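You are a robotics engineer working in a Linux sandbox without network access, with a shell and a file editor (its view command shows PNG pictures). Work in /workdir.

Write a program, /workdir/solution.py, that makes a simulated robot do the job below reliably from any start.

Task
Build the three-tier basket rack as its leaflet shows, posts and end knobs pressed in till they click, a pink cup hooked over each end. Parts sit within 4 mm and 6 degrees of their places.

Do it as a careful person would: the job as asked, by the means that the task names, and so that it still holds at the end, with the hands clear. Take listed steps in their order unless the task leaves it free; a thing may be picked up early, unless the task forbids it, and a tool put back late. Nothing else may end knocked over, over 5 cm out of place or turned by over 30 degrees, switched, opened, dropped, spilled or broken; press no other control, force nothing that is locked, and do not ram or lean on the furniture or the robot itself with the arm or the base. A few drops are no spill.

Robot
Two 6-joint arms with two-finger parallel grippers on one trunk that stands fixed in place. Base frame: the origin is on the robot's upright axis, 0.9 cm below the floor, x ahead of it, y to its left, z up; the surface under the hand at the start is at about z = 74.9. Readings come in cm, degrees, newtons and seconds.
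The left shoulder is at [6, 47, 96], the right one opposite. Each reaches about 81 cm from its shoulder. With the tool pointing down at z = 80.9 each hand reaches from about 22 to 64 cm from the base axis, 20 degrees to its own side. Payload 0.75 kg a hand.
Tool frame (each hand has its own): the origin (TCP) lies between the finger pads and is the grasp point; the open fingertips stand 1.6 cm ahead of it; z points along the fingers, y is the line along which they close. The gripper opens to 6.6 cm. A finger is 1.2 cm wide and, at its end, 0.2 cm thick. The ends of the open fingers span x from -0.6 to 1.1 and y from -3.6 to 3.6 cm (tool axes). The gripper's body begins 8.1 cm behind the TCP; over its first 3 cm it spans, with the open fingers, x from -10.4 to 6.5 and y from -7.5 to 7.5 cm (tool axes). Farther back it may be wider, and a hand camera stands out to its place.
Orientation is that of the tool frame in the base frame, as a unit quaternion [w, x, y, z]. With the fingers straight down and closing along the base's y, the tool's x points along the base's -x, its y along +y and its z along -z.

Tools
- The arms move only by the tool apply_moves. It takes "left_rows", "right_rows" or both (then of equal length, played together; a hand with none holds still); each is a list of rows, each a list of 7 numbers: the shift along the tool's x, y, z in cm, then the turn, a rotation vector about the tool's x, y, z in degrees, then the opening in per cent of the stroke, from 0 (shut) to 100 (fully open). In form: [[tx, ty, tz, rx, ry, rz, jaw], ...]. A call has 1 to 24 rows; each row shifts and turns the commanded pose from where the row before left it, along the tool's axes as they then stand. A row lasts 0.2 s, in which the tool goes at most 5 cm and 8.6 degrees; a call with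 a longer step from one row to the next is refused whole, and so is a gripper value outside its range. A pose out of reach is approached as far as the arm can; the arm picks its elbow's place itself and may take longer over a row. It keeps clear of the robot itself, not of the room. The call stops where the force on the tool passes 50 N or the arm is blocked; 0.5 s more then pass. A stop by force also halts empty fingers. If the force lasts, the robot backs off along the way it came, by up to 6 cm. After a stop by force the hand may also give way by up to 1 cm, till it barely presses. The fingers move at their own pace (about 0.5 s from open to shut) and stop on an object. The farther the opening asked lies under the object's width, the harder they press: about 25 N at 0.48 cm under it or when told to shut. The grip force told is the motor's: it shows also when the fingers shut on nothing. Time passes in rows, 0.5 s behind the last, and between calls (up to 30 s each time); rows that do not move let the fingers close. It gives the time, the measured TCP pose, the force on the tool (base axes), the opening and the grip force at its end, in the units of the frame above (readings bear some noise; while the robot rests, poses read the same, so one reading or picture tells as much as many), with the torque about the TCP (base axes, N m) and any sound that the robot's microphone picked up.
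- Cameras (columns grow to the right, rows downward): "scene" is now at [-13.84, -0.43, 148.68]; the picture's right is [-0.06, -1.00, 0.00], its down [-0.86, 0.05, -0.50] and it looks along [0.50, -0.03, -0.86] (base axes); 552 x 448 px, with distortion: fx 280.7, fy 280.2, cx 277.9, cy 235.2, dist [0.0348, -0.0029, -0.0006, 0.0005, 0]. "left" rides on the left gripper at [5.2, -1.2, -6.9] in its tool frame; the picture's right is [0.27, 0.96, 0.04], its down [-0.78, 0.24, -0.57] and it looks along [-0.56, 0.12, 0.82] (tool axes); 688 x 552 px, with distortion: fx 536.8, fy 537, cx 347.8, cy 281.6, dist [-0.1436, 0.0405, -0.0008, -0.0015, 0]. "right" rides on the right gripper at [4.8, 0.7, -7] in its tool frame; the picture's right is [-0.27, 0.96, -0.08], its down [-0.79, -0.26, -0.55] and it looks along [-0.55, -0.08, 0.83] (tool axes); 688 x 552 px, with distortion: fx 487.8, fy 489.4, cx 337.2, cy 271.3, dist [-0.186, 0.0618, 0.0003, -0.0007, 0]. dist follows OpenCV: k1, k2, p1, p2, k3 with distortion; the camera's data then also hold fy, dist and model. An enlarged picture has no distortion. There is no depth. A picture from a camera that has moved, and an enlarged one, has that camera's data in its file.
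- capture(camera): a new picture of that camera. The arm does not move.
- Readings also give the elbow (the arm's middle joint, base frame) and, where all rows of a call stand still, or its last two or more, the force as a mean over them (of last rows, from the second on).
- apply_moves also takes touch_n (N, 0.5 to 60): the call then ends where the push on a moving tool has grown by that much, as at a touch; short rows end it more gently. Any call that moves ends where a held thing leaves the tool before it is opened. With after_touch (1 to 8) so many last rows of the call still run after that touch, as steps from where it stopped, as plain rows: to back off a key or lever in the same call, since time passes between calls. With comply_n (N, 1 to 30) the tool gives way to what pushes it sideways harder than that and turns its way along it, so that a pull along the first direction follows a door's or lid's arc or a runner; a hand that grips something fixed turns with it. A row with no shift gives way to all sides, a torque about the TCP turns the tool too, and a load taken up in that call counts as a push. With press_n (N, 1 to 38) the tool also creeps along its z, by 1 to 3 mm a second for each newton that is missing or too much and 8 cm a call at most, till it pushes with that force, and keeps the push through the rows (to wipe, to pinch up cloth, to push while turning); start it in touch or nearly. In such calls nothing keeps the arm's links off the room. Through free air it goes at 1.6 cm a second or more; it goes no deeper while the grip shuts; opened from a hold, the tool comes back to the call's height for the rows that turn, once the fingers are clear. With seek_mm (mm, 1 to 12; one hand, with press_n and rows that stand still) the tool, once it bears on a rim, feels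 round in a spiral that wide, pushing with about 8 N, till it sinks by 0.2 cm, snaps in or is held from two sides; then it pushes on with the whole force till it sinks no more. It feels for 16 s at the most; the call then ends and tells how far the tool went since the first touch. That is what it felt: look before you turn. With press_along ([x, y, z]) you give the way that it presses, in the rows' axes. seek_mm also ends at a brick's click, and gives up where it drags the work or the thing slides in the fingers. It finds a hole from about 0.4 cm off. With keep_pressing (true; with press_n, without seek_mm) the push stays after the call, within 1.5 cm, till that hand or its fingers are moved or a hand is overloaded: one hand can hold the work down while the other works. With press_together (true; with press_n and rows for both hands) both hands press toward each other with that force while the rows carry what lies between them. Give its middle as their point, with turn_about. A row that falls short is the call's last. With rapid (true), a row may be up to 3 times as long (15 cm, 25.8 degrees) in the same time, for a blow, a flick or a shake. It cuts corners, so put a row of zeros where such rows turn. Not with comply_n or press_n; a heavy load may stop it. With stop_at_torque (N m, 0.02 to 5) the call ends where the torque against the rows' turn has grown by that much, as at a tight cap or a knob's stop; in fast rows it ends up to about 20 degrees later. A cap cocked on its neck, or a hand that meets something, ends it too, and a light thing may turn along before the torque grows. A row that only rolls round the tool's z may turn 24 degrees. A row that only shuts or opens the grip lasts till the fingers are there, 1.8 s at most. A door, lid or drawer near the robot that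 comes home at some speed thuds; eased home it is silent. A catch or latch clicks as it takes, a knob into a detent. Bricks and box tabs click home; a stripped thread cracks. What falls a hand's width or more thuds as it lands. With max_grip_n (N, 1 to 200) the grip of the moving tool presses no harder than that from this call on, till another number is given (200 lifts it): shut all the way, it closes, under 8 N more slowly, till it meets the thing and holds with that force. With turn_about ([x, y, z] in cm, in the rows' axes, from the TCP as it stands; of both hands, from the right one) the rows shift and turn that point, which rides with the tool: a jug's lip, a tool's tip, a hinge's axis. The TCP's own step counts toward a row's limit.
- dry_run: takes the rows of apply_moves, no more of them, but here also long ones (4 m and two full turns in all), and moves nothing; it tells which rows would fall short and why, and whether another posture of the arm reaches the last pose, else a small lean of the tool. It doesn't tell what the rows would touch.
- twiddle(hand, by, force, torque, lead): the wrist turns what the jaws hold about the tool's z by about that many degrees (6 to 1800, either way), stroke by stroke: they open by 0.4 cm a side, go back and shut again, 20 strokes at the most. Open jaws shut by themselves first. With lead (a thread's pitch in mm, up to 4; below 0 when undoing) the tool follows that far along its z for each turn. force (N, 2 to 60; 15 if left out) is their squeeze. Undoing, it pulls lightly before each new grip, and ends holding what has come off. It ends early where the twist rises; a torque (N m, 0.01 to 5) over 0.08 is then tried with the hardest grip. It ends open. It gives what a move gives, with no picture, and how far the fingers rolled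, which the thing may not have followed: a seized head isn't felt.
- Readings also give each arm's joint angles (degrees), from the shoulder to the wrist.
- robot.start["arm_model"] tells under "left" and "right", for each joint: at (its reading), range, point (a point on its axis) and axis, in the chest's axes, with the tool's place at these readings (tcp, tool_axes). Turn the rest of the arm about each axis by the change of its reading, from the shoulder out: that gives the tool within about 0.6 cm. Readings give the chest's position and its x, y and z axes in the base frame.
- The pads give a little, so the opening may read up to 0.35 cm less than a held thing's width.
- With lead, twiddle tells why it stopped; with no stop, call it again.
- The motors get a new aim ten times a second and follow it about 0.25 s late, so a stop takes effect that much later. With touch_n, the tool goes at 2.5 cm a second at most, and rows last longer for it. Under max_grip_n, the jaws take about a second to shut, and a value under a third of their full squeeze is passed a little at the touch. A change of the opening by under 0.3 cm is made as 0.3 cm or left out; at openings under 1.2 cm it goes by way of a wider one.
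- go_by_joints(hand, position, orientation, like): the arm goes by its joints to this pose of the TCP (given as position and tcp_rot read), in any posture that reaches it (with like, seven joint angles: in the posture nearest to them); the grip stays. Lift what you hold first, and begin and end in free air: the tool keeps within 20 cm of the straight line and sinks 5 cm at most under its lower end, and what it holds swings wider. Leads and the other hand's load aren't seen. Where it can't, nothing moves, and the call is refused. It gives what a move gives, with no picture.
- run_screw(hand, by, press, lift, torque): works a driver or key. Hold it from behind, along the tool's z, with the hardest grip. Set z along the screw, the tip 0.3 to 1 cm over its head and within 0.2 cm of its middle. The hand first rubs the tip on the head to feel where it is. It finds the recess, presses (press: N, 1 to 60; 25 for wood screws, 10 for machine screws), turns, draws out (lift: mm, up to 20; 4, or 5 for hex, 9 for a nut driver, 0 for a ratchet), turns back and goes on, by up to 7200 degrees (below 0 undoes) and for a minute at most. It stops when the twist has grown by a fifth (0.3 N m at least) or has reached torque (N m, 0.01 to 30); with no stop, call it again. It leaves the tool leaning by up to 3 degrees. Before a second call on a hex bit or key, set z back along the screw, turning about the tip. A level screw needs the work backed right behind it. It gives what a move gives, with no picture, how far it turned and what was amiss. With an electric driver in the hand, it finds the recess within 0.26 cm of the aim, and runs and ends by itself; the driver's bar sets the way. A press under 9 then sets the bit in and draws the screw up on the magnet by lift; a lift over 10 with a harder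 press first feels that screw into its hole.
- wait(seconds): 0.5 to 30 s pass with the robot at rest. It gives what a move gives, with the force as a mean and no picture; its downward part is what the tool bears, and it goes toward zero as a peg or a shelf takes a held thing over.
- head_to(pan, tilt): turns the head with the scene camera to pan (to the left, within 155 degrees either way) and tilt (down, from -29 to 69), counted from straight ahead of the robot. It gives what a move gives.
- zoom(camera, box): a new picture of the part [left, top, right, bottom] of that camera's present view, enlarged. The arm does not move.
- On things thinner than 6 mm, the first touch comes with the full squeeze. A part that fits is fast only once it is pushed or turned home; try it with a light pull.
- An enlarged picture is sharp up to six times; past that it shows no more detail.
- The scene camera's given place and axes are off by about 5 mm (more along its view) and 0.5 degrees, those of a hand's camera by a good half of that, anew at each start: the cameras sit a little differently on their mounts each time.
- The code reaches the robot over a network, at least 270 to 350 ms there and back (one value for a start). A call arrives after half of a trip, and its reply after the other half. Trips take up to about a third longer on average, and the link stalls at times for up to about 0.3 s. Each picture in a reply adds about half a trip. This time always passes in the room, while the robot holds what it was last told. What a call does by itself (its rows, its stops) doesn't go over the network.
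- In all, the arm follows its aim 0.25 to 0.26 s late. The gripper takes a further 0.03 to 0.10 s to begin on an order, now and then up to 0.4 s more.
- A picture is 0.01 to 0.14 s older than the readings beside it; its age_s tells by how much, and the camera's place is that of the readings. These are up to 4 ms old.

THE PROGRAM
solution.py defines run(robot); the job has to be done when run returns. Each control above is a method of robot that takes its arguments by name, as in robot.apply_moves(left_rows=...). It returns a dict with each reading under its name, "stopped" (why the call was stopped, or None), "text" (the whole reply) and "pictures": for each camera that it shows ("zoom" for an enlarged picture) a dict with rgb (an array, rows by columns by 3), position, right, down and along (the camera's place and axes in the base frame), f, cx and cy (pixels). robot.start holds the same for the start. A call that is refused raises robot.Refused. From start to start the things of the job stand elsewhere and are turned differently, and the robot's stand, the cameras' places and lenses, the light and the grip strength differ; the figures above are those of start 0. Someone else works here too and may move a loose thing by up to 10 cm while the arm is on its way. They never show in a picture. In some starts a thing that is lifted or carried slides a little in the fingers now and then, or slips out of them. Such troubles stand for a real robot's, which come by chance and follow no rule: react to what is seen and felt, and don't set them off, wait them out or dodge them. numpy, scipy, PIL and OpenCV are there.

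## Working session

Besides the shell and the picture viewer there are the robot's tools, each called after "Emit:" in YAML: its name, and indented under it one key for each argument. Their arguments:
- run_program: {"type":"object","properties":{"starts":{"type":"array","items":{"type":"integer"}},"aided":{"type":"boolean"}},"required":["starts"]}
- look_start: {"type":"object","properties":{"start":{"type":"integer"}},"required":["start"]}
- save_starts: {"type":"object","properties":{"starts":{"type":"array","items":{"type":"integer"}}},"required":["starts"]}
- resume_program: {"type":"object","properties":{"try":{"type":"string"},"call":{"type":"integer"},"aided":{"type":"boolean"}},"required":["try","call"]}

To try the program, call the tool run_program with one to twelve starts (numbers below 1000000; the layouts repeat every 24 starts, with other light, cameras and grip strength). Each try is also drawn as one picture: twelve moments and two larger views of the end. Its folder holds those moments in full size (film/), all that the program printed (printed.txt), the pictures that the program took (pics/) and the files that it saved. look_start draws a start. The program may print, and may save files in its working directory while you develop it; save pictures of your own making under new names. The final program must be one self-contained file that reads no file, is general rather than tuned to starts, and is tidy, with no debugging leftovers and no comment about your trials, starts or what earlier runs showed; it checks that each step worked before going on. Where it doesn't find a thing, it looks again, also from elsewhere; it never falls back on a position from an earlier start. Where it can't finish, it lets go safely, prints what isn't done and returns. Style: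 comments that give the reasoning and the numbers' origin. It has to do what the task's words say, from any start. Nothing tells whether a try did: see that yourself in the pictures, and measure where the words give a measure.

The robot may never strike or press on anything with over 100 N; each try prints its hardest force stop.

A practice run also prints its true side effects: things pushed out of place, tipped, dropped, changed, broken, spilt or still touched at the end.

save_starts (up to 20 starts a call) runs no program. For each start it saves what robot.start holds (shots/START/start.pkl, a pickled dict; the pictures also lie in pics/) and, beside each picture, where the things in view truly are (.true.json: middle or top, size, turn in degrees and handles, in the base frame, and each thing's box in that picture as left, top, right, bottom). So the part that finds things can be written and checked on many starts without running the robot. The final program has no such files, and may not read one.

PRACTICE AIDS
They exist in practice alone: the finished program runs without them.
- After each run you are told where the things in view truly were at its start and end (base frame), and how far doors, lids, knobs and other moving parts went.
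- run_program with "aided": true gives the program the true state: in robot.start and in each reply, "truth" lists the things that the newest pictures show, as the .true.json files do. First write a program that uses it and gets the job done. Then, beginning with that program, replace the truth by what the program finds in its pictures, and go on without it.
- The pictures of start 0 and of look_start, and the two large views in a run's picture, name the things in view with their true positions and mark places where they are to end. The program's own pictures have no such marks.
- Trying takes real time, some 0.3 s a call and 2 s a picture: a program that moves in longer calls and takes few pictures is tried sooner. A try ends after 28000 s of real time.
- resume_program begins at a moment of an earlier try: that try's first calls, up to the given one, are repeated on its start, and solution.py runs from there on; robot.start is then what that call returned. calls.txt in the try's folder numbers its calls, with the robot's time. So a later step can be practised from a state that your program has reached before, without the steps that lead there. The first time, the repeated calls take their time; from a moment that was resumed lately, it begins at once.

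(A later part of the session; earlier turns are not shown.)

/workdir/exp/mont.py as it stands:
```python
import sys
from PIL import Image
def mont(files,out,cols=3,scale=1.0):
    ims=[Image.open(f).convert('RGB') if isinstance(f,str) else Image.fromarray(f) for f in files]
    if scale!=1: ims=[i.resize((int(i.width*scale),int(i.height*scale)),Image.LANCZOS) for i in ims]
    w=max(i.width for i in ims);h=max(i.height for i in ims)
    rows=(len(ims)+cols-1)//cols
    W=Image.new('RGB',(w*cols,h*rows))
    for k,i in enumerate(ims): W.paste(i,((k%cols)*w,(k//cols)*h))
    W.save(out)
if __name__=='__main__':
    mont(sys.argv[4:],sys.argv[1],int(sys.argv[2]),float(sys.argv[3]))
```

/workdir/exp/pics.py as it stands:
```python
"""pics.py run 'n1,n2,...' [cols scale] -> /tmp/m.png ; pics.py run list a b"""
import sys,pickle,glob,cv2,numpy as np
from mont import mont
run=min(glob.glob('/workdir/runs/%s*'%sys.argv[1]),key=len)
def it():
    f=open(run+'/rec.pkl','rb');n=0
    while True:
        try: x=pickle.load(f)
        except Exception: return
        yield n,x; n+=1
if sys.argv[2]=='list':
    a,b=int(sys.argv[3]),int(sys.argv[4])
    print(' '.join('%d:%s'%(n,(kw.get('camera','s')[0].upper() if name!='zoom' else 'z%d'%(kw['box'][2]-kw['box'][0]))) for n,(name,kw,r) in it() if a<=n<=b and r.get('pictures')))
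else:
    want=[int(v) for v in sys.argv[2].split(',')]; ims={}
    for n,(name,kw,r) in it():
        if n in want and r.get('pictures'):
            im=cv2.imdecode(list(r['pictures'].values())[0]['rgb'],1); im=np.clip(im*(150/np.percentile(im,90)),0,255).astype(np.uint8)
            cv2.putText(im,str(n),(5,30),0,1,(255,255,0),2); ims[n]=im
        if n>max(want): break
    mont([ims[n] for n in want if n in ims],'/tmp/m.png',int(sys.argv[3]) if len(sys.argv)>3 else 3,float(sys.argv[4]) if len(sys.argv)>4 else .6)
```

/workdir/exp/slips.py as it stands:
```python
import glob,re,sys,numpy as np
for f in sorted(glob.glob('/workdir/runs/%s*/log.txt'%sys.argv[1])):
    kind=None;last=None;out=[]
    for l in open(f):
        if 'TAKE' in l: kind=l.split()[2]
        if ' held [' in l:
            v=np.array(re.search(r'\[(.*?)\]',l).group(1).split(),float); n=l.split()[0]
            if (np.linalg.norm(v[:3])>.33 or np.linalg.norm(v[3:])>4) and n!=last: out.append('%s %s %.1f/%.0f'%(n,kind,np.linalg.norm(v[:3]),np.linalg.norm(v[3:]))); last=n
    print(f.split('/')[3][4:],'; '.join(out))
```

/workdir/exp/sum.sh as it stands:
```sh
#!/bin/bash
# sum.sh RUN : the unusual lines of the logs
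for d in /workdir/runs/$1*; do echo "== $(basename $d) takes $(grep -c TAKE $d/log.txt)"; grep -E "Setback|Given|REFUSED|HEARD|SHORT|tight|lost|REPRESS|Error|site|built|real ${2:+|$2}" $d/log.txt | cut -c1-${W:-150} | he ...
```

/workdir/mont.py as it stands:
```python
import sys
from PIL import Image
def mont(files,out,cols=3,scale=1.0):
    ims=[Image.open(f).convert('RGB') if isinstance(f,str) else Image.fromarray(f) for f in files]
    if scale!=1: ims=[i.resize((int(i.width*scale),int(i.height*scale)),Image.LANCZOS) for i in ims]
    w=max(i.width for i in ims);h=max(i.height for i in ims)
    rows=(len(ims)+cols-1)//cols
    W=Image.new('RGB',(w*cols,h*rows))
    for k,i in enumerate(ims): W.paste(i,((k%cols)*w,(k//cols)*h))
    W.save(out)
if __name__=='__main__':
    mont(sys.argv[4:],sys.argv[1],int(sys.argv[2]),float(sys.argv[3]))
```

Emit:
run_program:
  starts: [25,33,29,30,32,36,37,39,42,43]

```text
start 25: the program ran to its end; ended at 1880 s after 996 calls; force stops 0; side effects: none; picture: runs/025_start25/film.png
truly, at the start (base frame, cm): purple rack basket middle [56.6, 0.9, 77.8], turned -83.0 degrees; green rack basket middle [60.5, 26.2, 77.4], turned 89.0 degrees; blue rack basket middle [74.9, -28.4, 77.4], turned -58.0 degrees; yellow divider middle [44.7, -20.1, 77.9], turned -83.0 degrees; yellow divider middle [46.9, -19.0, 77.9], turned 97.0 degrees; yellow divider middle [50.4, -19.7, 77.9], turned 103.0 degrees; yellow divider middle [55.2, -18.8, 77.9], turned 97.0 degrees; pink hanging cup middle [44.8, -35.4, 78.2], turned -13.0 degrees; pink hanging cup middle [58.2, -33.8, 78.2], turned -62.0 degrees; long white post middle [42.6, 16.1, 80.5], turned -63.0 degrees; short grey post middle [47.7, 16.3,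 79.4], turned -166.0 degrees; white end knob middle [41.3, 11.4, 76.6], turned -99.0 degrees; long white post middle [46.9, 31.6, 80.5], turned -1.0 degrees; short grey post middle [47.4, 21.4, 79.4], turned -80.0 degrees; white end knob middle [44.2, 1.4, 77.3], turned -15.0 degrees; long white post middle [42.1, 26.3, 80.5], turned 166.0 degrees
truly, at the end (base frame, cm): purple rack basket middle [28.5, 0.0, 76.9], turned -87.0 degrees; green rack basket middle [28.5, 0.0, 88.1], turned 93.0 degrees; blue rack basket middle [28.5, 0.0, 96.7], turned 93.0 degrees; yellow divider middle [28.6, -3.3, 88.4], turned -177.0 degrees; yellow divider middle [28.3, 3.2, 77.5], turned 3.0 degrees; yellow divider middle [28.6, -3.2, 77.5], turned 3.0 degrees; yellow divider middle [28.3, 3.2, 88.4], turned 3.0 degrees; pink hanging cup middle [29.1, -12.0, 96.2], turned 93.0 degrees; pink hanging cup middle [28.0, 12.0, 96.2], turned -87.0 degrees; short grey post middle [22.1, -10.2, 92.4], turned -175.0 degrees; white end knob middle [34.9, 10.1, 99.0], turned 43.0 degrees; white end knob middle [21.2, 9.5, 99.0], turned 173.0 degrees; long white post middle [21.2, 9.5, 82.7], turned 170.0 degrees; short grey post middle [21.2, 9.5, 92.4], turned -79.0 degrees; white end knob middle [35.8, -9.5, 99.0], turned 133.0 degrees; long white post middle [22.1, -10.2, 82.7], turned -22.0 degrees
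)]
 995    seated True [ 0.01  0.01  0.05  0.06 -0.03  0.  ] [(1.0, 75)]
 995 The rack is built.
 996 real 3006 cpu 413

start 33: the program ran to its end; ended at 2292 s after 1154 calls; force stops 0; side effects: none; picture: runs/025_start33/film.png
truly, at the start (base frame, cm): purple rack basket middle [53.7, -2.8, 76.9], turned -91.0 degrees; green rack basket middle [64.9, -40.5, 76.5], turned -85.0 degrees; blue rack basket middle [63.0, 22.3, 76.5], turned 86.0 degrees; yellow divider middle [46.9, -17.7, 77.0], turned -21.0 degrees; yellow divider middle [44.5, -19.6, 77.0], turned -19.0 degrees; yellow divider middle [44.2, -24.8, 77.0], turned -21.0 degrees; yellow divider middle [42.9, -28.4, 77.0], turned 159.0 degrees; pink hanging cup middle [39.6, -37.8, 77.3], turned -174.0 degrees; pink hanging cup middle [47.8, -37.4, 77.3], turned 8.0 degrees; long white post middle [40.8, 16.4, 79.7], turned 94.0 degrees; short grey post middle [46.2, 15.1, 78.6], turned -93.0 degrees; white end knob middle [40.6, -10.5, 76.4], turned 8.0 degrees; long white post middle [42.1, 21.7, 79.7], turned -144.0 degrees; short grey post middle [47.5, 20.5, 78.6], turned -103.0 degrees; white end knob middle [40.7, -5.2, 76.4], turned 139.0 degrees; long white post middle [48.7, 25.8, 79.7], turned -73.0 degrees
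truly, at the end (base frame, cm): purple rack basket middle [28.2, 2.0, 75.9], turned -90.0 degrees; green rack basket middle [28.2, 1.9, 88.0], turned -90.0 degrees; blue rack basket middle [28.2, 1.9, 97.3], turned 90.0 degrees; yellow divider middle [28.2, -1.5, 88.3], turned 0.0 degrees; yellow divider middle [28.1, -1.5, 76.6], turned 0.0 degrees; yellow divider middle [28.2, 5.4, 88.3], turned 180.0 degrees; yellow divider middle [28.1, 5.5, 76.6], turned 180.0 degrees; pink hanging cup middle [28.3, 14.8, 96.7], turned -90.0 degrees; pink hanging cup middle [28.1, -11.0, 96.7], turned 90.0 degrees; short grey post middle [20.8, -8.6, 92.6], turned -77.0 degrees; white end knob middle [20.8, -8.7, 99.7], turned 94.0 degrees; white end knob middle [35.6, -8.7, 99.7], turned -167.0 degrees; long white post middle [20.7, -8.6, 82.1], turned -154.0 degrees; white end knob middle [20.8, 12.5, 99.7], turned 17.0 degrees; long white post middle [20.8, 12.6, 82.1], turned -123.0 degrees; short grey post middle [20.8, 12.5, 92.6], turned -82.0 degrees
)]
1153    seated True [-0.01 -0.01  0.05  0.03 -0.   -0.  ] [(1.0, 81)]
1153 The rack is built.
1154 real 3617 cpu 600

start 29: the program ran to its end; ended at 2070 s after 1009 calls; force stops 0; side effects: none; picture: runs/025_start29/film.png
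truly, at the start (base frame, cm): purple rack basket middle [57.9, -3.4, 77.9], turned -95.0 degrees; green rack basket middle [65.3, 21.0, 77.5], turned -88.0 degrees; blue rack basket middle [73.6, -34.7, 77.5], turned 178.0 degrees; yellow divider middle [43.8, -23.9, 78.0], turned -88.0 degrees; yellow divider middle [47.4, -23.8, 78.0], turned 92.0 degrees; yellow divider middle [50.9, -23.7, 78.0], turned 92.0 degrees; yellow divider middle [54.5, -23.6, 78.0], turned -88.0 degrees; pink hanging cup middle [44.8, -38.6, 78.2], turned -165.0 degrees; pink hanging cup middle [54.8, -36.2, 78.2], turned 16.0 degrees; long white post middle [52.2, 17.8, 80.6], turned -166.0 degrees; short grey post middle [47.1, 35.5, 76.3], turned 121.0 degrees; white end knob middle [37.4, 13.7, 75.7], turned 133.0 degrees; long white post middle [47.1, 17.7, 80.6], turned -80.0 degrees; short grey post middle [47.2, 12.5, 79.5], turned 59.0 degrees; white end knob middle [44.9, -5.8, 77.4], turned 48.0 degrees; long white post middle [47.0, 22.8, 80.6], turned 92.0 degrees
truly, at the end (base frame, cm): purple rack basket middle [29.4, 1.9, 76.9], turned -90.0 degrees; green rack basket middle [29.4, 1.9, 88.2], turned -90.0 degrees; blue rack basket middle [29.3, 1.9, 96.9], turned -90.0 degrees; yellow divider middle [29.4, -1.4, 77.6], turned 180.0 degrees; yellow divider middle [29.4, 5.1, 88.5], turned 180.0 degrees; yellow divider middle [29.3, -1.4, 88.5], turned 0.0 degrees; yellow divider middle [29.4, 5.1, 77.6], turned 180.0 degrees; pink hanging cup middle [29.4, 14.0, 96.4], turned -90.0 degrees; pink hanging cup middle [29.3, -10.2, 96.4], turned 90.0 degrees; short grey post middle [22.5, 11.8, 92.6], turned -132.0 degrees; white end knob middle [22.4, 11.8,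 99.2], turned -12.0 degrees; long white post middle [22.5, 11.8, 82.8], turned -96.0 degrees; white end knob middle [22.4, -8.0, 99.2], turned 120.0 degrees; long white post middle [22.5, -8.0, 82.8], turned 38.0 degrees; short grey post middle [22.4, -8.0, 92.6], turned -19.0 degrees; white end knob middle [36.3, 11.8, 99.2], turned 130.0 degrees
)]
1008    seated True [-0.01  0.01  0.07  0.06  0.04  0.  ] [(1.0, 75)]
1008 The rack is built.
1009 real 3065 cpu 383

start 30: the program ran to its end; ended at 2048 s after 1048 calls; force stops 0; side effects: none; picture: runs/025_start30/film.png
truly, at the start (base frame, cm): purple rack basket middle [53.6, 4.2, 77.3], turned -87.0 degrees; green rack basket middle [70.1, -21.2, 76.9], turned -115.0 degrees; blue rack basket middle [57.7, 31.4, 76.9], turned -82.0 degrees; yellow divider middle [41.6, -19.1, 77.4], turned -84.0 degrees; yellow divider middle [45.0, -18.8, 77.4], turned -85.0 degrees; yellow divider middle [49.9, -18.2, 77.4], turned 96.0 degrees; yellow divider middle [52.0, -18.1, 77.4], turned 96.0 degrees; pink hanging cup middle [45.1, -31.9, 77.7], turned -174.0 degrees; pink hanging cup middle [53.9, -31.9, 77.7], turned 173.0 degrees; long white post middle [42.5, 19.4, 79.9], turned 136.0 degrees; short grey post middle [46.8, 25.0, 78.9], turned 107.0 degrees; white end knob middle [31.8, 19.9, 75.2], turned 62.0 degrees; long white post middle [41.1, 29.4, 79.9], turned 78.0 degrees; short grey post middle [41.8, 24.4, 78.9], turned -154.0 degrees; white end knob middle [41.3, -1.7, 76.8], turned 109.0 degrees; long white post middle [40.4, 34.3, 79.9], turned 172.0 degrees
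truly, at the end (base frame, cm): purple rack basket middle [26.4, 0.1, 76.3], turned -88.0 degrees; green rack basket middle [26.3, 0.1, 87.4], turned -88.0 degrees; blue rack basket middle [26.3, 0.1, 95.9], turned -88.0 degrees; yellow divider middle [26.3, 3.3, 77.0], turned -178.0 degrees; yellow divider middle [26.2, 3.3, 87.7], turned 2.0 degrees; yellow divider middle [26.5, -3.0, 77.0], turned 2.0 degrees; yellow divider middle [26.5, -3.1, 87.7], turned 2.0 degrees; pink hanging cup middle [25.9, 11.9, 95.4], turned -88.0 degrees; pink hanging cup middle [26.7, -11.8, 95.4], turned 92.0 degrees; short grey post middle [19.2, 9.5, 91.7], turned 72.0 degrees; white end knob middle [33.5, -9.3, 98.2], turned -83.0 degrees; long white post middle [19.2, 9.6, 82.1], turned 97.0 degrees; white end knob middle [19.9, -9.9, 98.2], turned -119.0 degrees; white end knob middle [32.7, 10.0, 98.2], turned -7.0 degrees; long white post middle [20.0, -9.8, 82.1], turned -145.0 degrees; short grey post middle [19.9, -9.8, 91.7], turned 136.0 degrees
)]
1047    seated True [ 0.01 -0.01  0.05 -0.01 -0.03 -0.  ] [(1.0, 74)]
1047 The rack is built.
1048 real 3285 cpu 488

start 32: the program ran to its end; ended at 1698 s after 837 calls; force stops 0; side effects: none; picture: runs/025_start32/film.png
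truly, at the start (base frame, cm): purple rack basket middle [54.1, 5.0, 76.5], turned -85.0 degrees; green rack basket middle [59.6, 30.9, 76.1], turned 98.0 degrees; blue rack basket middle [74.8, -22.8, 76.0], turned -156.0 degrees; yellow divider middle [42.4, -19.1, 76.6], turned -84.0 degrees; yellow divider middle [45.8, -18.8, 76.6], turned 96.0 degrees; yellow divider middle [48.2, -19.0, 76.6], turned 98.0 degrees; yellow divider middle [52.8, -18.1, 76.6], turned 96.0 degrees; pink hanging cup middle [45.7, -31.6, 76.8], turned -172.0 degrees; pink hanging cup middle [53.9, -30.8, 76.8], turned 150.0 degrees; long white post middle [44.0, 31.8, 79.1], turned 164.0 degrees; short grey post middle [37.2, 33.8, 78.0], turned 140.0 degrees; white end knob middle [37.2, 11.6, 75.3], turned 124.0 degrees; long white post middle [41.6, 36.2, 79.1], turned -35.0 degrees; short grey post middle [46.4, 27.3, 78.0], turned 97.0 degrees; white end knob middle [42.1, -1.3, 76.0], turned 18.0 degrees; long white post middle [41.9, 25.0, 79.1], turned -55.0 degrees
truly, at the end (base frame, cm): purple rack basket middle [27.9, 0.3, 75.5], turned -87.0 degrees; green rack basket middle [27.9, 0.3, 86.6], turned 92.0 degrees; blue rack basket middle [74.8, -22.8, 76.0], turned -156.0 degrees; yellow divider middle [27.8, 3.5, 76.2], turned 3.0 degrees; yellow divider middle [27.8, 3.4, 86.9], turned -178.0 degrees; yellow divider middle [28.0, -2.9, 76.2], turned 3.0 degrees; yellow divider middle [28.0, -2.9, 86.9], turned 2.0 degrees; pink hanging cup middle [45.7, -31.6, 76.8], turned -172.0 degrees; pink hanging cup middle [53.9, -30.8, 76.8], turned 150.0 degrees; long white post middle [20.7, 9.7, 81.2], turned 165.0 degrees; short grey post middle [34.3, 10.2,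 90.8], turned 108.0 degrees; white end knob middle [30.4, 33.5, 74.4], turned -32.0 degrees; long white post middle [34.3, 10.3, 81.2], turned -64.0 degrees; short grey post middle [35.1, -9.1, 90.8], turned 166.0 degrees; white end knob middle [33.3, -29.6, 74.9], turned -134.0 degrees; long white post middle [21.6, -9.6, 81.2], turned -140.0 degrees
n up, since the blue is not where it was thought to be. Not fitted: blue (1), cup (2), knob (4).
 837 real 2664 cpu 347

start 36: the program ran to its end; ended at 1927 s after 1014 calls; force stops 0; side effects: none; picture: runs/025_start36/film.png
truly, at the start (base frame, cm): purple rack basket middle [56.3, -1.1, 77.6], turned -85.0 degrees; green rack basket middle [59.6, 27.8, 77.2], turned 100.0 degrees; blue rack basket middle [72.1, -31.7, 77.2], turned 70.0 degrees; yellow divider middle [47.4, -27.6, 77.7], turned -178.0 degrees; yellow divider middle [47.3, -23.9, 77.7], turned -178.0 degrees; yellow divider middle [47.1, -20.1, 77.7], turned 2.0 degrees; yellow divider middle [47.0, -16.4, 77.7], turned 2.0 degrees; pink hanging cup middle [46.0, -37.6, 78.0], turned -171.0 degrees; pink hanging cup middle [55.9, -35.5, 78.0], turned -174.0 degrees; long white post middle [46.5, 31.9, 80.4], turned 175.0 degrees; short grey post middle [41.4, 15.6, 79.3], turned 8.0 degrees; white end knob middle [35.0, 12.4, 75.4], turned 154.0 degrees; long white post middle [41.3, 21.0, 80.4], turned -144.0 degrees; short grey post middle [41.2, 26.4, 79.3], turned 68.0 degrees; white end knob middle [43.1, 0.4, 77.1], turned 112.0 degrees; long white post middle [41.1, 31.7, 80.4], turned -134.0 degrees
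truly, at the end (base frame, cm): purple rack basket middle [28.2, 0.3, 76.6], turned -88.0 degrees; green rack basket middle [28.2, 0.3, 88.5], turned 92.0 degrees; blue rack basket middle [28.2, 0.3, 97.6], turned 92.0 degrees; yellow divider middle [28.3, -3.1, 77.4], turned -178.0 degrees; yellow divider middle [28.1, 3.8, 77.4], turned 2.0 degrees; yellow divider middle [28.3, -3.1, 88.8], turned 2.0 degrees; yellow divider middle [28.1, 3.8, 88.8], turned 2.0 degrees; pink hanging cup middle [28.5, -12.4, 97.1], turned 92.0 degrees; pink hanging cup middle [27.8, 13.0, 97.1], turned -88.0 degrees; long white post middle [21.3, -10.3, 82.8], turned 112.0 degrees; short grey post middle [20.7, 10.5, 93.1], turned -125.0 degrees; white end knob middle [35.2, 10.9, 100.0], turned -81.0 degrees; short grey post middle [35.2, 10.9, 93.1], turned 45.0 degrees; white end knob middle [20.6, 10.5, 100.0], turned -162.0 degrees; long white post middle [20.6, 10.5, 82.8], turned -131.0 degrees; white end knob middle [21.3, -10.3, 100.0], turned 143.0 degrees
)]
1013    seated True [ 0.01  0.01  0.07  0.06 -0.03  0.  ] [(1.0, 79)]
1013 The rack is built.
1014 real 2939 cpu 389

start 37: the program ran to its end; ended at 1932 s after 967 calls; force stops 0; side effects: none; picture: runs/025_start37/film.png
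truly, at the start (base frame, cm): purple rack basket middle [53.3, -12.3, 78.0], turned -76.0 degrees; green rack basket middle [61.0, 15.4, 77.6], turned 91.0 degrees; blue rack basket middle [64.5, -42.9, 77.6], turned -92.0 degrees; yellow divider middle [39.3, -33.6, 78.1], turned 90.0 degrees; yellow divider middle [42.6, -33.6, 78.1], turned 90.0 degrees; yellow divider middle [46.0, -33.6, 78.1], turned 90.0 degrees; yellow divider middle [49.3, -33.6, 78.1], turned 90.0 degrees; pink hanging cup middle [40.0, -49.7, 78.3], turned -166.0 degrees; pink hanging cup middle [46.7, -47.8, 78.3], turned -177.0 degrees; long white post middle [48.6, 12.1, 80.5], turned 49.0 degrees; short grey post middle [49.4, 7.4, 79.5], turned 69.0 degrees; white end knob middle [30.5, 1.9, 75.9], turned -98.0 degrees; long white post middle [43.9, 11.3, 80.5], turned 162.0 degrees; short grey post middle [44.7, 6.6, 79.5], turned -3.0 degrees; white end knob middle [41.1, -14.8, 77.5], turned -131.0 degrees; long white post middle [43.1, 16.1, 80.5], turned -124.0 degrees
truly, at the end (base frame, cm): purple rack basket middle [27.5, 1.6, 77.0], turned 89.0 degrees; green rack basket middle [27.5, 1.6, 87.6], turned 89.0 degrees; blue rack basket middle [27.5, 1.6, 95.7], turned -91.0 degrees; yellow divider middle [27.4, -1.4, 77.7], turned -1.0 degrees; yellow divider middle [27.5, 4.7, 77.7], turned 179.0 degrees; yellow divider middle [27.5, 4.7, 87.9], turned 179.0 degrees; yellow divider middle [27.4, -1.5, 87.9], turned -1.0 degrees; pink hanging cup middle [27.6, 12.9, 95.2], turned -91.0 degrees; pink hanging cup middle [27.3, -9.8, 95.2], turned 89.0 degrees; white end knob middle [34.1, 10.7, 97.9], turned 33.0 degrees; short grey post middle [21.1, 10.9, 91.7],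 turned -23.0 degrees; white end knob middle [33.8, -7.8, 97.9], turned -119.0 degrees; long white post middle [21.1, 10.9, 82.5], turned -96.0 degrees; short grey post middle [20.9, -7.6, 91.7], turned 158.0 degrees; white end knob middle [20.9, -7.6, 97.9], turned -169.0 degrees; long white post middle [20.9, -7.6, 82.5], turned -158.0 degrees
)]
 966    seated True [-0.   -0.01  0.05 -0.04  0.01  0.  ] [(1.0, 71)]
 966 The rack is built.
 967 real 3079 cpu 418

start 39: the program ran to its end; ended at 2040 s after 1029 calls; force stops 0; side effects: none; picture: runs/025_start39/film.png
truly, at the start (base frame, cm): purple rack basket middle [56.0, -6.8, 78.1], turned -106.0 degrees; green rack basket middle [63.3, 20.0, 77.7], turned 99.0 degrees; blue rack basket middle [73.4, -38.3, 77.6], turned 176.0 degrees; yellow divider middle [42.3, -25.3, 78.2], turned -90.0 degrees; yellow divider middle [47.2, -25.3, 78.2], turned 91.0 degrees; yellow divider middle [49.0, -25.3, 78.2], turned 90.0 degrees; yellow divider middle [50.9, -25.7, 78.2], turned 88.0 degrees; pink hanging cup middle [44.6, -38.4, 78.4], turned -26.0 degrees; pink hanging cup middle [52.6, -39.2, 78.4], turned -9.0 degrees; long white post middle [45.3, 13.8, 80.6], turned -90.0 degrees; short grey post middle [50.1, 13.9, 79.6], turned -144.0 degrees; white end knob middle [38.9, 11.2, 76.3], turned -163.0 degrees; long white post middle [50.0, 28.3, 80.6], turned -95.0 degrees; short grey post middle [45.2, 23.5, 79.6], turned 93.0 degrees; white end knob middle [42.7, -7.5, 77.6], turned -129.0 degrees; long white post middle [50.0, 18.7, 80.6], turned -19.0 degrees
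truly, at the end (base frame, cm): purple rack basket middle [28.7, 2.2, 77.1], turned -91.0 degrees; green rack basket middle [28.7, 2.1, 87.7], turned 89.0 degrees; blue rack basket middle [28.7, 2.1, 95.9], turned -91.0 degrees; yellow divider middle [28.7, 5.1, 88.0], turned -1.0 degrees; yellow divider middle [28.7, -0.9, 77.8], turned -1.0 degrees; yellow divider middle [28.7, -0.9, 88.0], turned -1.0 degrees; yellow divider middle [28.8, 5.2, 77.8], turned 179.0 degrees; pink hanging cup middle [28.5, -9.3, 95.4], turned 89.0 degrees; pink hanging cup middle [28.8, 13.4, 95.4], turned -91.0 degrees; long white post middle [22.2, -7.0, 82.6], turned -122.0 degrees; white end knob middle [35.3, 11.3, 98.0], turned 8.0 degrees; long white post middle [22.3, 11.5, 82.6], turned -150.0 degrees; short grey post middle [22.3, 11.4, 91.8], turned 80.0 degrees; white end knob middle [22.2, -7.2, 98.0], turned -24.0 degrees; short grey post middle [22.2, -7.1, 91.8], turned -115.0 degrees; white end knob middle [35.2, -7.3, 98.0], turned 39.0 degrees
)]
1028    seated True [-0.   -0.01  0.03  0.01 -0.05 -0.  ] [(1.0, 71)]
1028 The rack is built.
1029 real 3192 cpu 469

start 42: the program ran to its end; ended at 1937 s after 980 calls; force stops 0; side effects: none; picture: runs/025_start42/film.png
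truly, at the start (base frame, cm): purple rack basket middle [54.4, 2.1, 77.3], turned -74.0 degrees; green rack basket middle [60.9, 29.4, 76.9], turned 96.0 degrees; blue rack basket middle [66.1, -25.9, 76.9], turned 92.0 degrees; yellow divider middle [53.9, -19.1, 77.4], turned -69.0 degrees; yellow divider middle [51.9, -20.8, 77.4], turned -68.0 degrees; yellow divider middle [47.1, -21.6, 77.4], turned -69.0 degrees; yellow divider middle [43.7, -22.9, 77.4], turned 111.0 degrees; pink hanging cup middle [45.7, -35.3, 77.6], turned -8.0 degrees; pink hanging cup middle [53.7, -34.9, 77.6], turned -174.0 degrees; long white post middle [46.6, 18.0, 80.0], turned 166.0 degrees; short grey post middle [44.5, 33.6, 78.9], turned -17.0 degrees; white end knob middle [30.9, 13.1, 75.1], turned 33.0 degrees; long white post middle [40.7, 22.5, 80.0], turned 29.0 degrees; short grey post middle [39.3, 32.9, 78.9], turned 122.0 degrees; white end knob middle [42.4, -3.8, 76.8], turned 40.0 degrees; long white post middle [40.0, 27.7, 80.0], turned 59.0 degrees
truly, at the end (base frame, cm): purple rack basket middle [27.6, 0.3, 76.3], turned -88.0 degrees; green rack basket middle [27.6, 0.3, 87.8], turned 92.0 degrees; blue rack basket middle [27.6, 0.3, 96.7], turned 92.0 degrees; yellow divider middle [27.7, -3.0, 88.1], turned 2.0 degrees; yellow divider middle [27.8, -3.0, 77.0], turned -178.0 degrees; yellow divider middle [27.5, 3.6, 88.1], turned 2.0 degrees; yellow divider middle [27.6, 3.7, 77.0], turned -178.0 degrees; pink hanging cup middle [27.1, 12.6, 96.1], turned -88.0 degrees; pink hanging cup middle [27.9, -12.1, 96.2], turned 92.0 degrees; short grey post middle [20.2, 10.1, 92.3], turned -62.0 degrees; white end knob middle [34.9, -9.6, 99.0],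 turned -89.0 degrees; long white post middle [20.9, -10.0, 82.3], turned -26.0 degrees; white end knob middle [20.8, -10.0, 99.0], turned 92.0 degrees; short grey post middle [20.9, -10.0, 92.3], turned 59.0 degrees; white end knob middle [20.2, 10.1, 99.0], turned 3.0 degrees; long white post middle [20.2, 10.1, 82.3], turned 78.0 degrees
)]
 979    seated True [ 0.02  0.    0.06  0.03 -0.05  0.  ] [(1.0, 77)]
 979 The rack is built.
 980 real 2971 cpu 409

start 43: the program ran to its end; ended at 2067 s after 981 calls; force stops 0; side effects: none; picture: runs/025_start43/film.png
truly, at the start (base frame, cm): purple rack basket middle [55.0, -8.6, 77.3], turned -96.0 degrees; green rack basket middle [66.5, -39.2, 76.9], turned 4.0 degrees; blue rack basket middle [64.0, 17.2, 76.9], turned 82.0 degrees; yellow divider middle [44.8, -23.3, 77.4], turned -5.0 degrees; yellow divider middle [45.5, -25.9, 77.4], turned -4.0 degrees; yellow divider middle [45.4, -28.3, 77.4], turned -7.0 degrees; yellow divider middle [45.8, -30.9, 77.4], turned -1.0 degrees; pink hanging cup middle [33.7, -41.4, 77.4], turned 71.0 degrees; pink hanging cup middle [49.2, -42.3, 77.7], turned -155.0 degrees; long white post middle [45.9, 20.1, 80.1], turned -10.0 degrees; short grey post middle [50.7, 9.0, 79.0], turned 117.0 degrees; white end knob middle [30.8, 8.1, 75.1], turned -33.0 degrees; long white post middle [45.6, 14.7, 80.1], turned -54.0 degrees; short grey post middle [51.7, 25.1, 79.0], turned 23.0 degrees; white end knob middle [41.6, -10.7, 76.8], turned 45.0 degrees; long white post middle [51.0, 14.4, 80.1], turned 167.0 degrees
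truly, at the end (base frame, cm): purple rack basket middle [28.5, 1.8, 76.3], turned -93.0 degrees; green rack basket middle [28.5, 1.8, 88.2], turned 87.0 degrees; blue rack basket middle [28.5, 1.8, 97.3], turned 87.0 degrees; yellow divider middle [28.7, 5.2, 77.1], turned -3.0 degrees; yellow divider middle [28.3, -1.5, 88.5], turned -3.0 degrees; yellow divider middle [28.7, 5.3, 88.5], turned 177.0 degrees; yellow divider middle [28.4, -1.6, 77.1], turned -3.0 degrees; pink hanging cup middle [27.9, -10.9, 96.8], turned 87.0 degrees; pink hanging cup middle [29.1, 14.5, 96.7], turned -93.0 degrees; white end knob middle [21.7, 12.5, 99.7], turned -160.0 degrees; long white post middle [21.8, 12.6, 82.5], turned -73.0 degrees; short grey post middle [21.8, 12.6, 92.8], turned -2.0 degrees; white end knob middle [20.7, -8.2, 99.7], turned 145.0 degrees; short grey post middle [20.7, -8.2, 92.8], turned 61.0 degrees; white end knob middle [35.2, -8.9, 99.7], turned -82.0 degrees; long white post middle [20.7, -8.2, 82.5], turned 62.0 degrees
)]
 980    seated True [ 0.02  0.    0.06  0.02 -0.07 -0.  ] [(1.0, 79)]
 980 The rack is built.
 981 real 3219 cpu 510
```

```bash
cd /workdir; ls; wc -l src/*.py; exp/lg 025_start32 700 837 | cut -c1-200 | tail -80
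```

```text
bak
exp
mk
mont.py
pics
runs
shots
show.py
solution.py
src
start0
   182 src/10_geometry.py
   280 src/20_shapes.py
   373 src/30_vision.py
   265 src/40_arm.py
   247 src/45_finding.py
   522 src/50_bench.py
   444 src/60_handling.py
   358 src/70_building.py
  2671 total
 702 ? blue 0.98 [73.98 -26.11 76.26] 2
 702 TAKE blue t=1385.2 right cost 2.18 open 2.3 tilt 39 [73.98 -26.11 76.26] -> [28.16 0.43 97.11] [24. 59. 56. 3. 26. -2.]
 706 seen [-0.16 0.09 0.54] [-1.06 -0.07 0.83] [(0.63, 93), (0.42, 133)]
 706 lost blue [73.98 -26.11 76.26]
 706 Setback: the blue is not where it was thought to be
 710 rack [-0. -0. -0.01] [(0.81, 284)]
 716 ? blue 0.69 [73.95 -22.34 76.89] 3
 716 lost blue [73.95 -22.34 76.89]
 716 Setback: no grip brings the blue to its place
 717 rack [-0. -0. 0.] [(0.8, 284)]
 727 ? blue 0.89 [74.11 -26.2 76.53] 1
 727 TAKE blue t=1428.8 right cost 2.38 open 2.3 tilt 33 [74.11 -26.2 76.53] -> [28.16 0.43 97.11] [25. 63. 46. -0. 38. 1.]
 731 seen [-0.46 0.16 0.54] [0.49 -0.94 0.49] [(0.49, 92), (0.59, 121)]
 731 lost blue [74.11 -26.2 76.53]
 731 Setback: the blue is not where it was thought to be
 735 rack [0. -0. -0.01] [(0.81, 284)]
 741 ? blue 0.7 [73.94 -22.34 76.9] 3
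 741 lost blue [73.94 -22.34 76.9]
 741 Setback: no grip brings the blue to its place
 742 rack [-0. -0. 0.01] [(0.81, 284)]
 751 ? blue 0.55 [73.91 -26.19 76.54] 2
 755 studied [73.88 -26.21 76.55] 3 10 0.48 3.6 [0.55, 0.46, 0.44]
 757 ? blue 0.48 [73.93 -25.84 76.86] 2
 763 studied [73.88 -26.29 76.39] 3 13 0.47 3.6 [0.54, 0.48, 0.37]
 807 Setback: no blue is to be seen
 811 rack [-0. -0. -0.] [(0.8, 284)]
 817 ? blue 0.7 [73.97 -22.35 76.88] 3
 817 lost blue [73.97 -22.35 76.88]
 817 Setback: no grip brings the blue to its place
 818 rack [0. -0. 0.] [(0.81, 284)]
 829 ? blue 1.0 [73.95 -26.22 76.25] 2
 829 TAKE blue t=1677.8 right cost 3.20 open 2.3 tilt 38 [73.95 -26.22 76.25] -> [28.17 0.43 97.1] [25. 60. 55. 2. 27. -1.]
 833 seen [-0.08 0.03 0.11] [1.06 0.16 0.04] [(0.45, 103), (0.47, 141)]
 833 lost blue [73.95 -26.22 76.25]
 833 Setback: the blue is not where it was thought to be
 836 Given up, since the blue is not where it was thought to be. Not fitted: blue (1), cup (2), knob (4).
 837 real 2664 cpu 347
```

```bash
cd /workdir; W=125 N=12 exp/sum.sh 025; python3 exp/slips.py 025 | tail -30
```

```text
== 025_start25 takes 25
  82 site [28.79  1.   79.16] brink [17.87  0.   83.5 ] gap 2.228396266882232
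 995 The rack is built.
 996 real 3006 cpu 413
== 025_start29 takes 24
 117 site [29.38  2.   79.3 ] brink [17.75  0.   83.5 ] gap 3.369112998090163
1008 The rack is built.
1009 real 3065 cpu 383
== 025_start30 takes 26
  86 site [27.97  1.   78.77] brink [18.12  0.   83.5 ] gap 1.3695643351545037
 466 Setback: the right arm was stopped: stopped in row 5 (right hand): the held thing left the tool; the commanded pose is n
 466    lost green [ 70.79 -20.77  83.36]
1047 The rack is built.
1048 real 3285 cpu 488
== 025_start32 takes 20
  90 site [28.17  1.   77.94] brink [18.07  0.   83.5 ] gap 1.618560148037293
 682    lost blue [ 75.26 -22.38  76.17]
 682 Setback: no grip brings the blue to its place
 706    lost blue [ 73.98 -26.11  76.26]
 706 Setback: the blue is not where it was thought to be
 716    lost blue [ 73.95 -22.34  76.89]
 716 Setback: no grip brings the blue to its place
 731    lost blue [ 74.11 -26.2   76.53]
 731 Setback: the blue is not where it was thought to be
 741    lost blue [ 73.94 -22.34  76.9 ]
 741 Setback: no grip brings the blue to its place
 807 Setback: no blue is to be seen
== 025_start33 takes 27
  84 site [27.2   2.   78.53] brink [17.2  0.  83.5] gap 1.175397882246365
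 184 Setback: the fingers do not get round the purple
 506 Setback: the divider is not seen in the fingers
 612    lost short post [45.72 15.05 78.55]
 871    tight route -1.73 [0.61, 4]
1153 The rack is built.
1154 real 3617 cpu 600
== 025_start36 takes 26
  82 site [28.52  1.   79.28] brink [18.01  0.   83.5 ] gap 1.4657030920277023
 739    tight route -1.57 [1.62, 4]
 789    tight route -0.87 [4, 4]
1013 The rack is built.
1014 real 2939 cpu 389
== 025_start37 takes 25
  79 site [27.31  2.   79.14] brink [17.64  0.   83.5 ] gap 2.0049174001742642
 820    tight route -1.02 [4, 4]
 966 The rack is built.
 967 real 3079 cpu 418
== 025_start39 takes 26
 101 site [28.63  2.   79.29] brink [17.49  0.   83.5 ] gap 3.4574017776720005
 728    tight route -1.99 [3.51, 4]
 796    lost knob [27.02 33.46 76.37]
 796 Setback: the knob is not where it was thought to be
 927    tight route -0.61 [4, 4]
1028 The rack is built.
1029 real 3192 cpu 469
== 025_start42 takes 25
  79 site [27.81  1.   78.78] brink [17.65  0.   83.5 ] gap 1.3066255248442786
 702    tight route -1.96 [2.14, 4]
 793    tight route -0.93 [4, 4]
 979 The rack is built.
 980 real 2971 cpu 409
== 025_start43 takes 25
  84 site [28.46  2.   78.86] brink [17.55  0.   83.5 ] gap 1.9714555580101134
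 675    tight route -1.72 [0.49, 4]
 786    lost knob [48.49 21.26 76.85]
 786 Setback: the knob is not where it was thought to be
 980 The rack is built.
 981 real 3219 cpu 510
start25 97 knob 0.9/6; 124 knob 0.3/1; 152 knob 0.5/3; 178 purple 0.5/4; 718 blue 0.4/2; 750 knob 1.4/1; 753 knob 1.5/8; 796 knob 0.2/5
start29 
start30 153 knob 1.4/1
start32 616 short 0.5/1; 654 short 0.4/1
start33 132 knob 1.4/2; 208 purple 0.4/2; 396 long 0.4/1; 586 divider 0.5/1; 1104 cup 0.5/1
start36 97 knob 1.2/3
start37 
start39 145 knob 1.4/1; 767 knob 1.5/4
start42 177 purple 0.4/1
start43 158 purple 0.4/2; 937 cup 0.5/1
```

```bash
cd /workdir; exp/lg 025_start32 0 100 | cut -c1-220 | grep -i -E "blue|green|purple|site"; exp/lg 025_start32 660 706 | cut -c1-220; python3 exp/pics.py 025_start32 list 675 740
```

```text
 19 ? purple 0.7 [54.75 5.09 75.63] 1
 20 purple [53.32 4.91 79.49] 1.0 0.956104416021061
 20 ? green 0.83 [58.54 30.53 77.06] 1
 21 green [58.6 30.54 78.71] 0.98 0.956104416021061
 21 ? blue 0.72 [73.61 -22.39 77.04] 4
 22 blue [70.37 -22.28 80.96] 0.73 0.956104416021061
 90 site [28.17 1. 77.94] brink [18.07 0. 83.5] gap 1.618560148037293
 661 aligned 4 [0.11 1.15] 2.55 [9.2 -17.7 1.4]
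 662 down [0.22 1.2] 0.26 -0.2 7
 663 down [0.05 0.71] 0.38 0.3 7
 664 down [0.06 0.53] -0.2 1.6 7
 665 down [0.02 0.17] -0.24 -3.7 7
 670 rack [0.01 0.02 -0.16] [(0.8, 284)]
 670 seated True [0.04 -0.05 -0.03 0.33 0.33 0.] [(0.88, 42), (0.94, 68)]
 676 PRESS right [53. 27. 70. 0. 83. -22.] [0.03 0.08 0.15]
 678 press [-0.02 -0.05 0.05] 0.84 [0. 1.8 1.6] 7
 679 press [-0.01 -0.06 0.07] 0.12 [-2.8 -2.1 3.3] 7
 680 press [-0.04 -0.1 -0.03] -0.36 [-8.3 -9.2 4.] 8
 682 lost blue [75.26 -22.38 76.17]
 682 Setback: no grip brings the blue to its place
 686 rack [-0.04 -0.03 -0.27] [(0.81, 284)]
 695 ? blue 0.53 [73.91 -26.28 76.67] 3
 699 studied [73.86 -26.25 76.47] 3 16 0.42 3.6 [0.53, 0.45, 0.26]
 702 ? blue 0.98 [73.98 -26.11 76.26] 2
 702 TAKE blue t=1385.2 right cost 2.18 open 2.3 tilt 39 [73.98 -26.11 76.26] -> [28.16 0.43 97.11] [24. 59. 56. 3. 26. -2.]
 706 seen [-0.16 0.09 0.54] [-1.06 -0.07 0.83] [(0.63, 93), (0.42, 133)]
 706 lost blue [73.98 -26.11 76.26]
 706 Setback: the blue is not where it was thought to be
686:z92 687:z138 688:z138 689:z138 690:z138 691:z138 692:z138 695:R 697:R 699:R 702:R 705:R 706:z92 710:z92 711:z138 712:z138 713:z138 714:z138 715:z138 716:z138 717:z92 718:z138 719:z138 720:z138 721:z138 722:z138 723:z138 725:R 727:R 730:R 731:z92 735:z92 736:z138 737:z138 738:z138 739:z138 740:z138
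```

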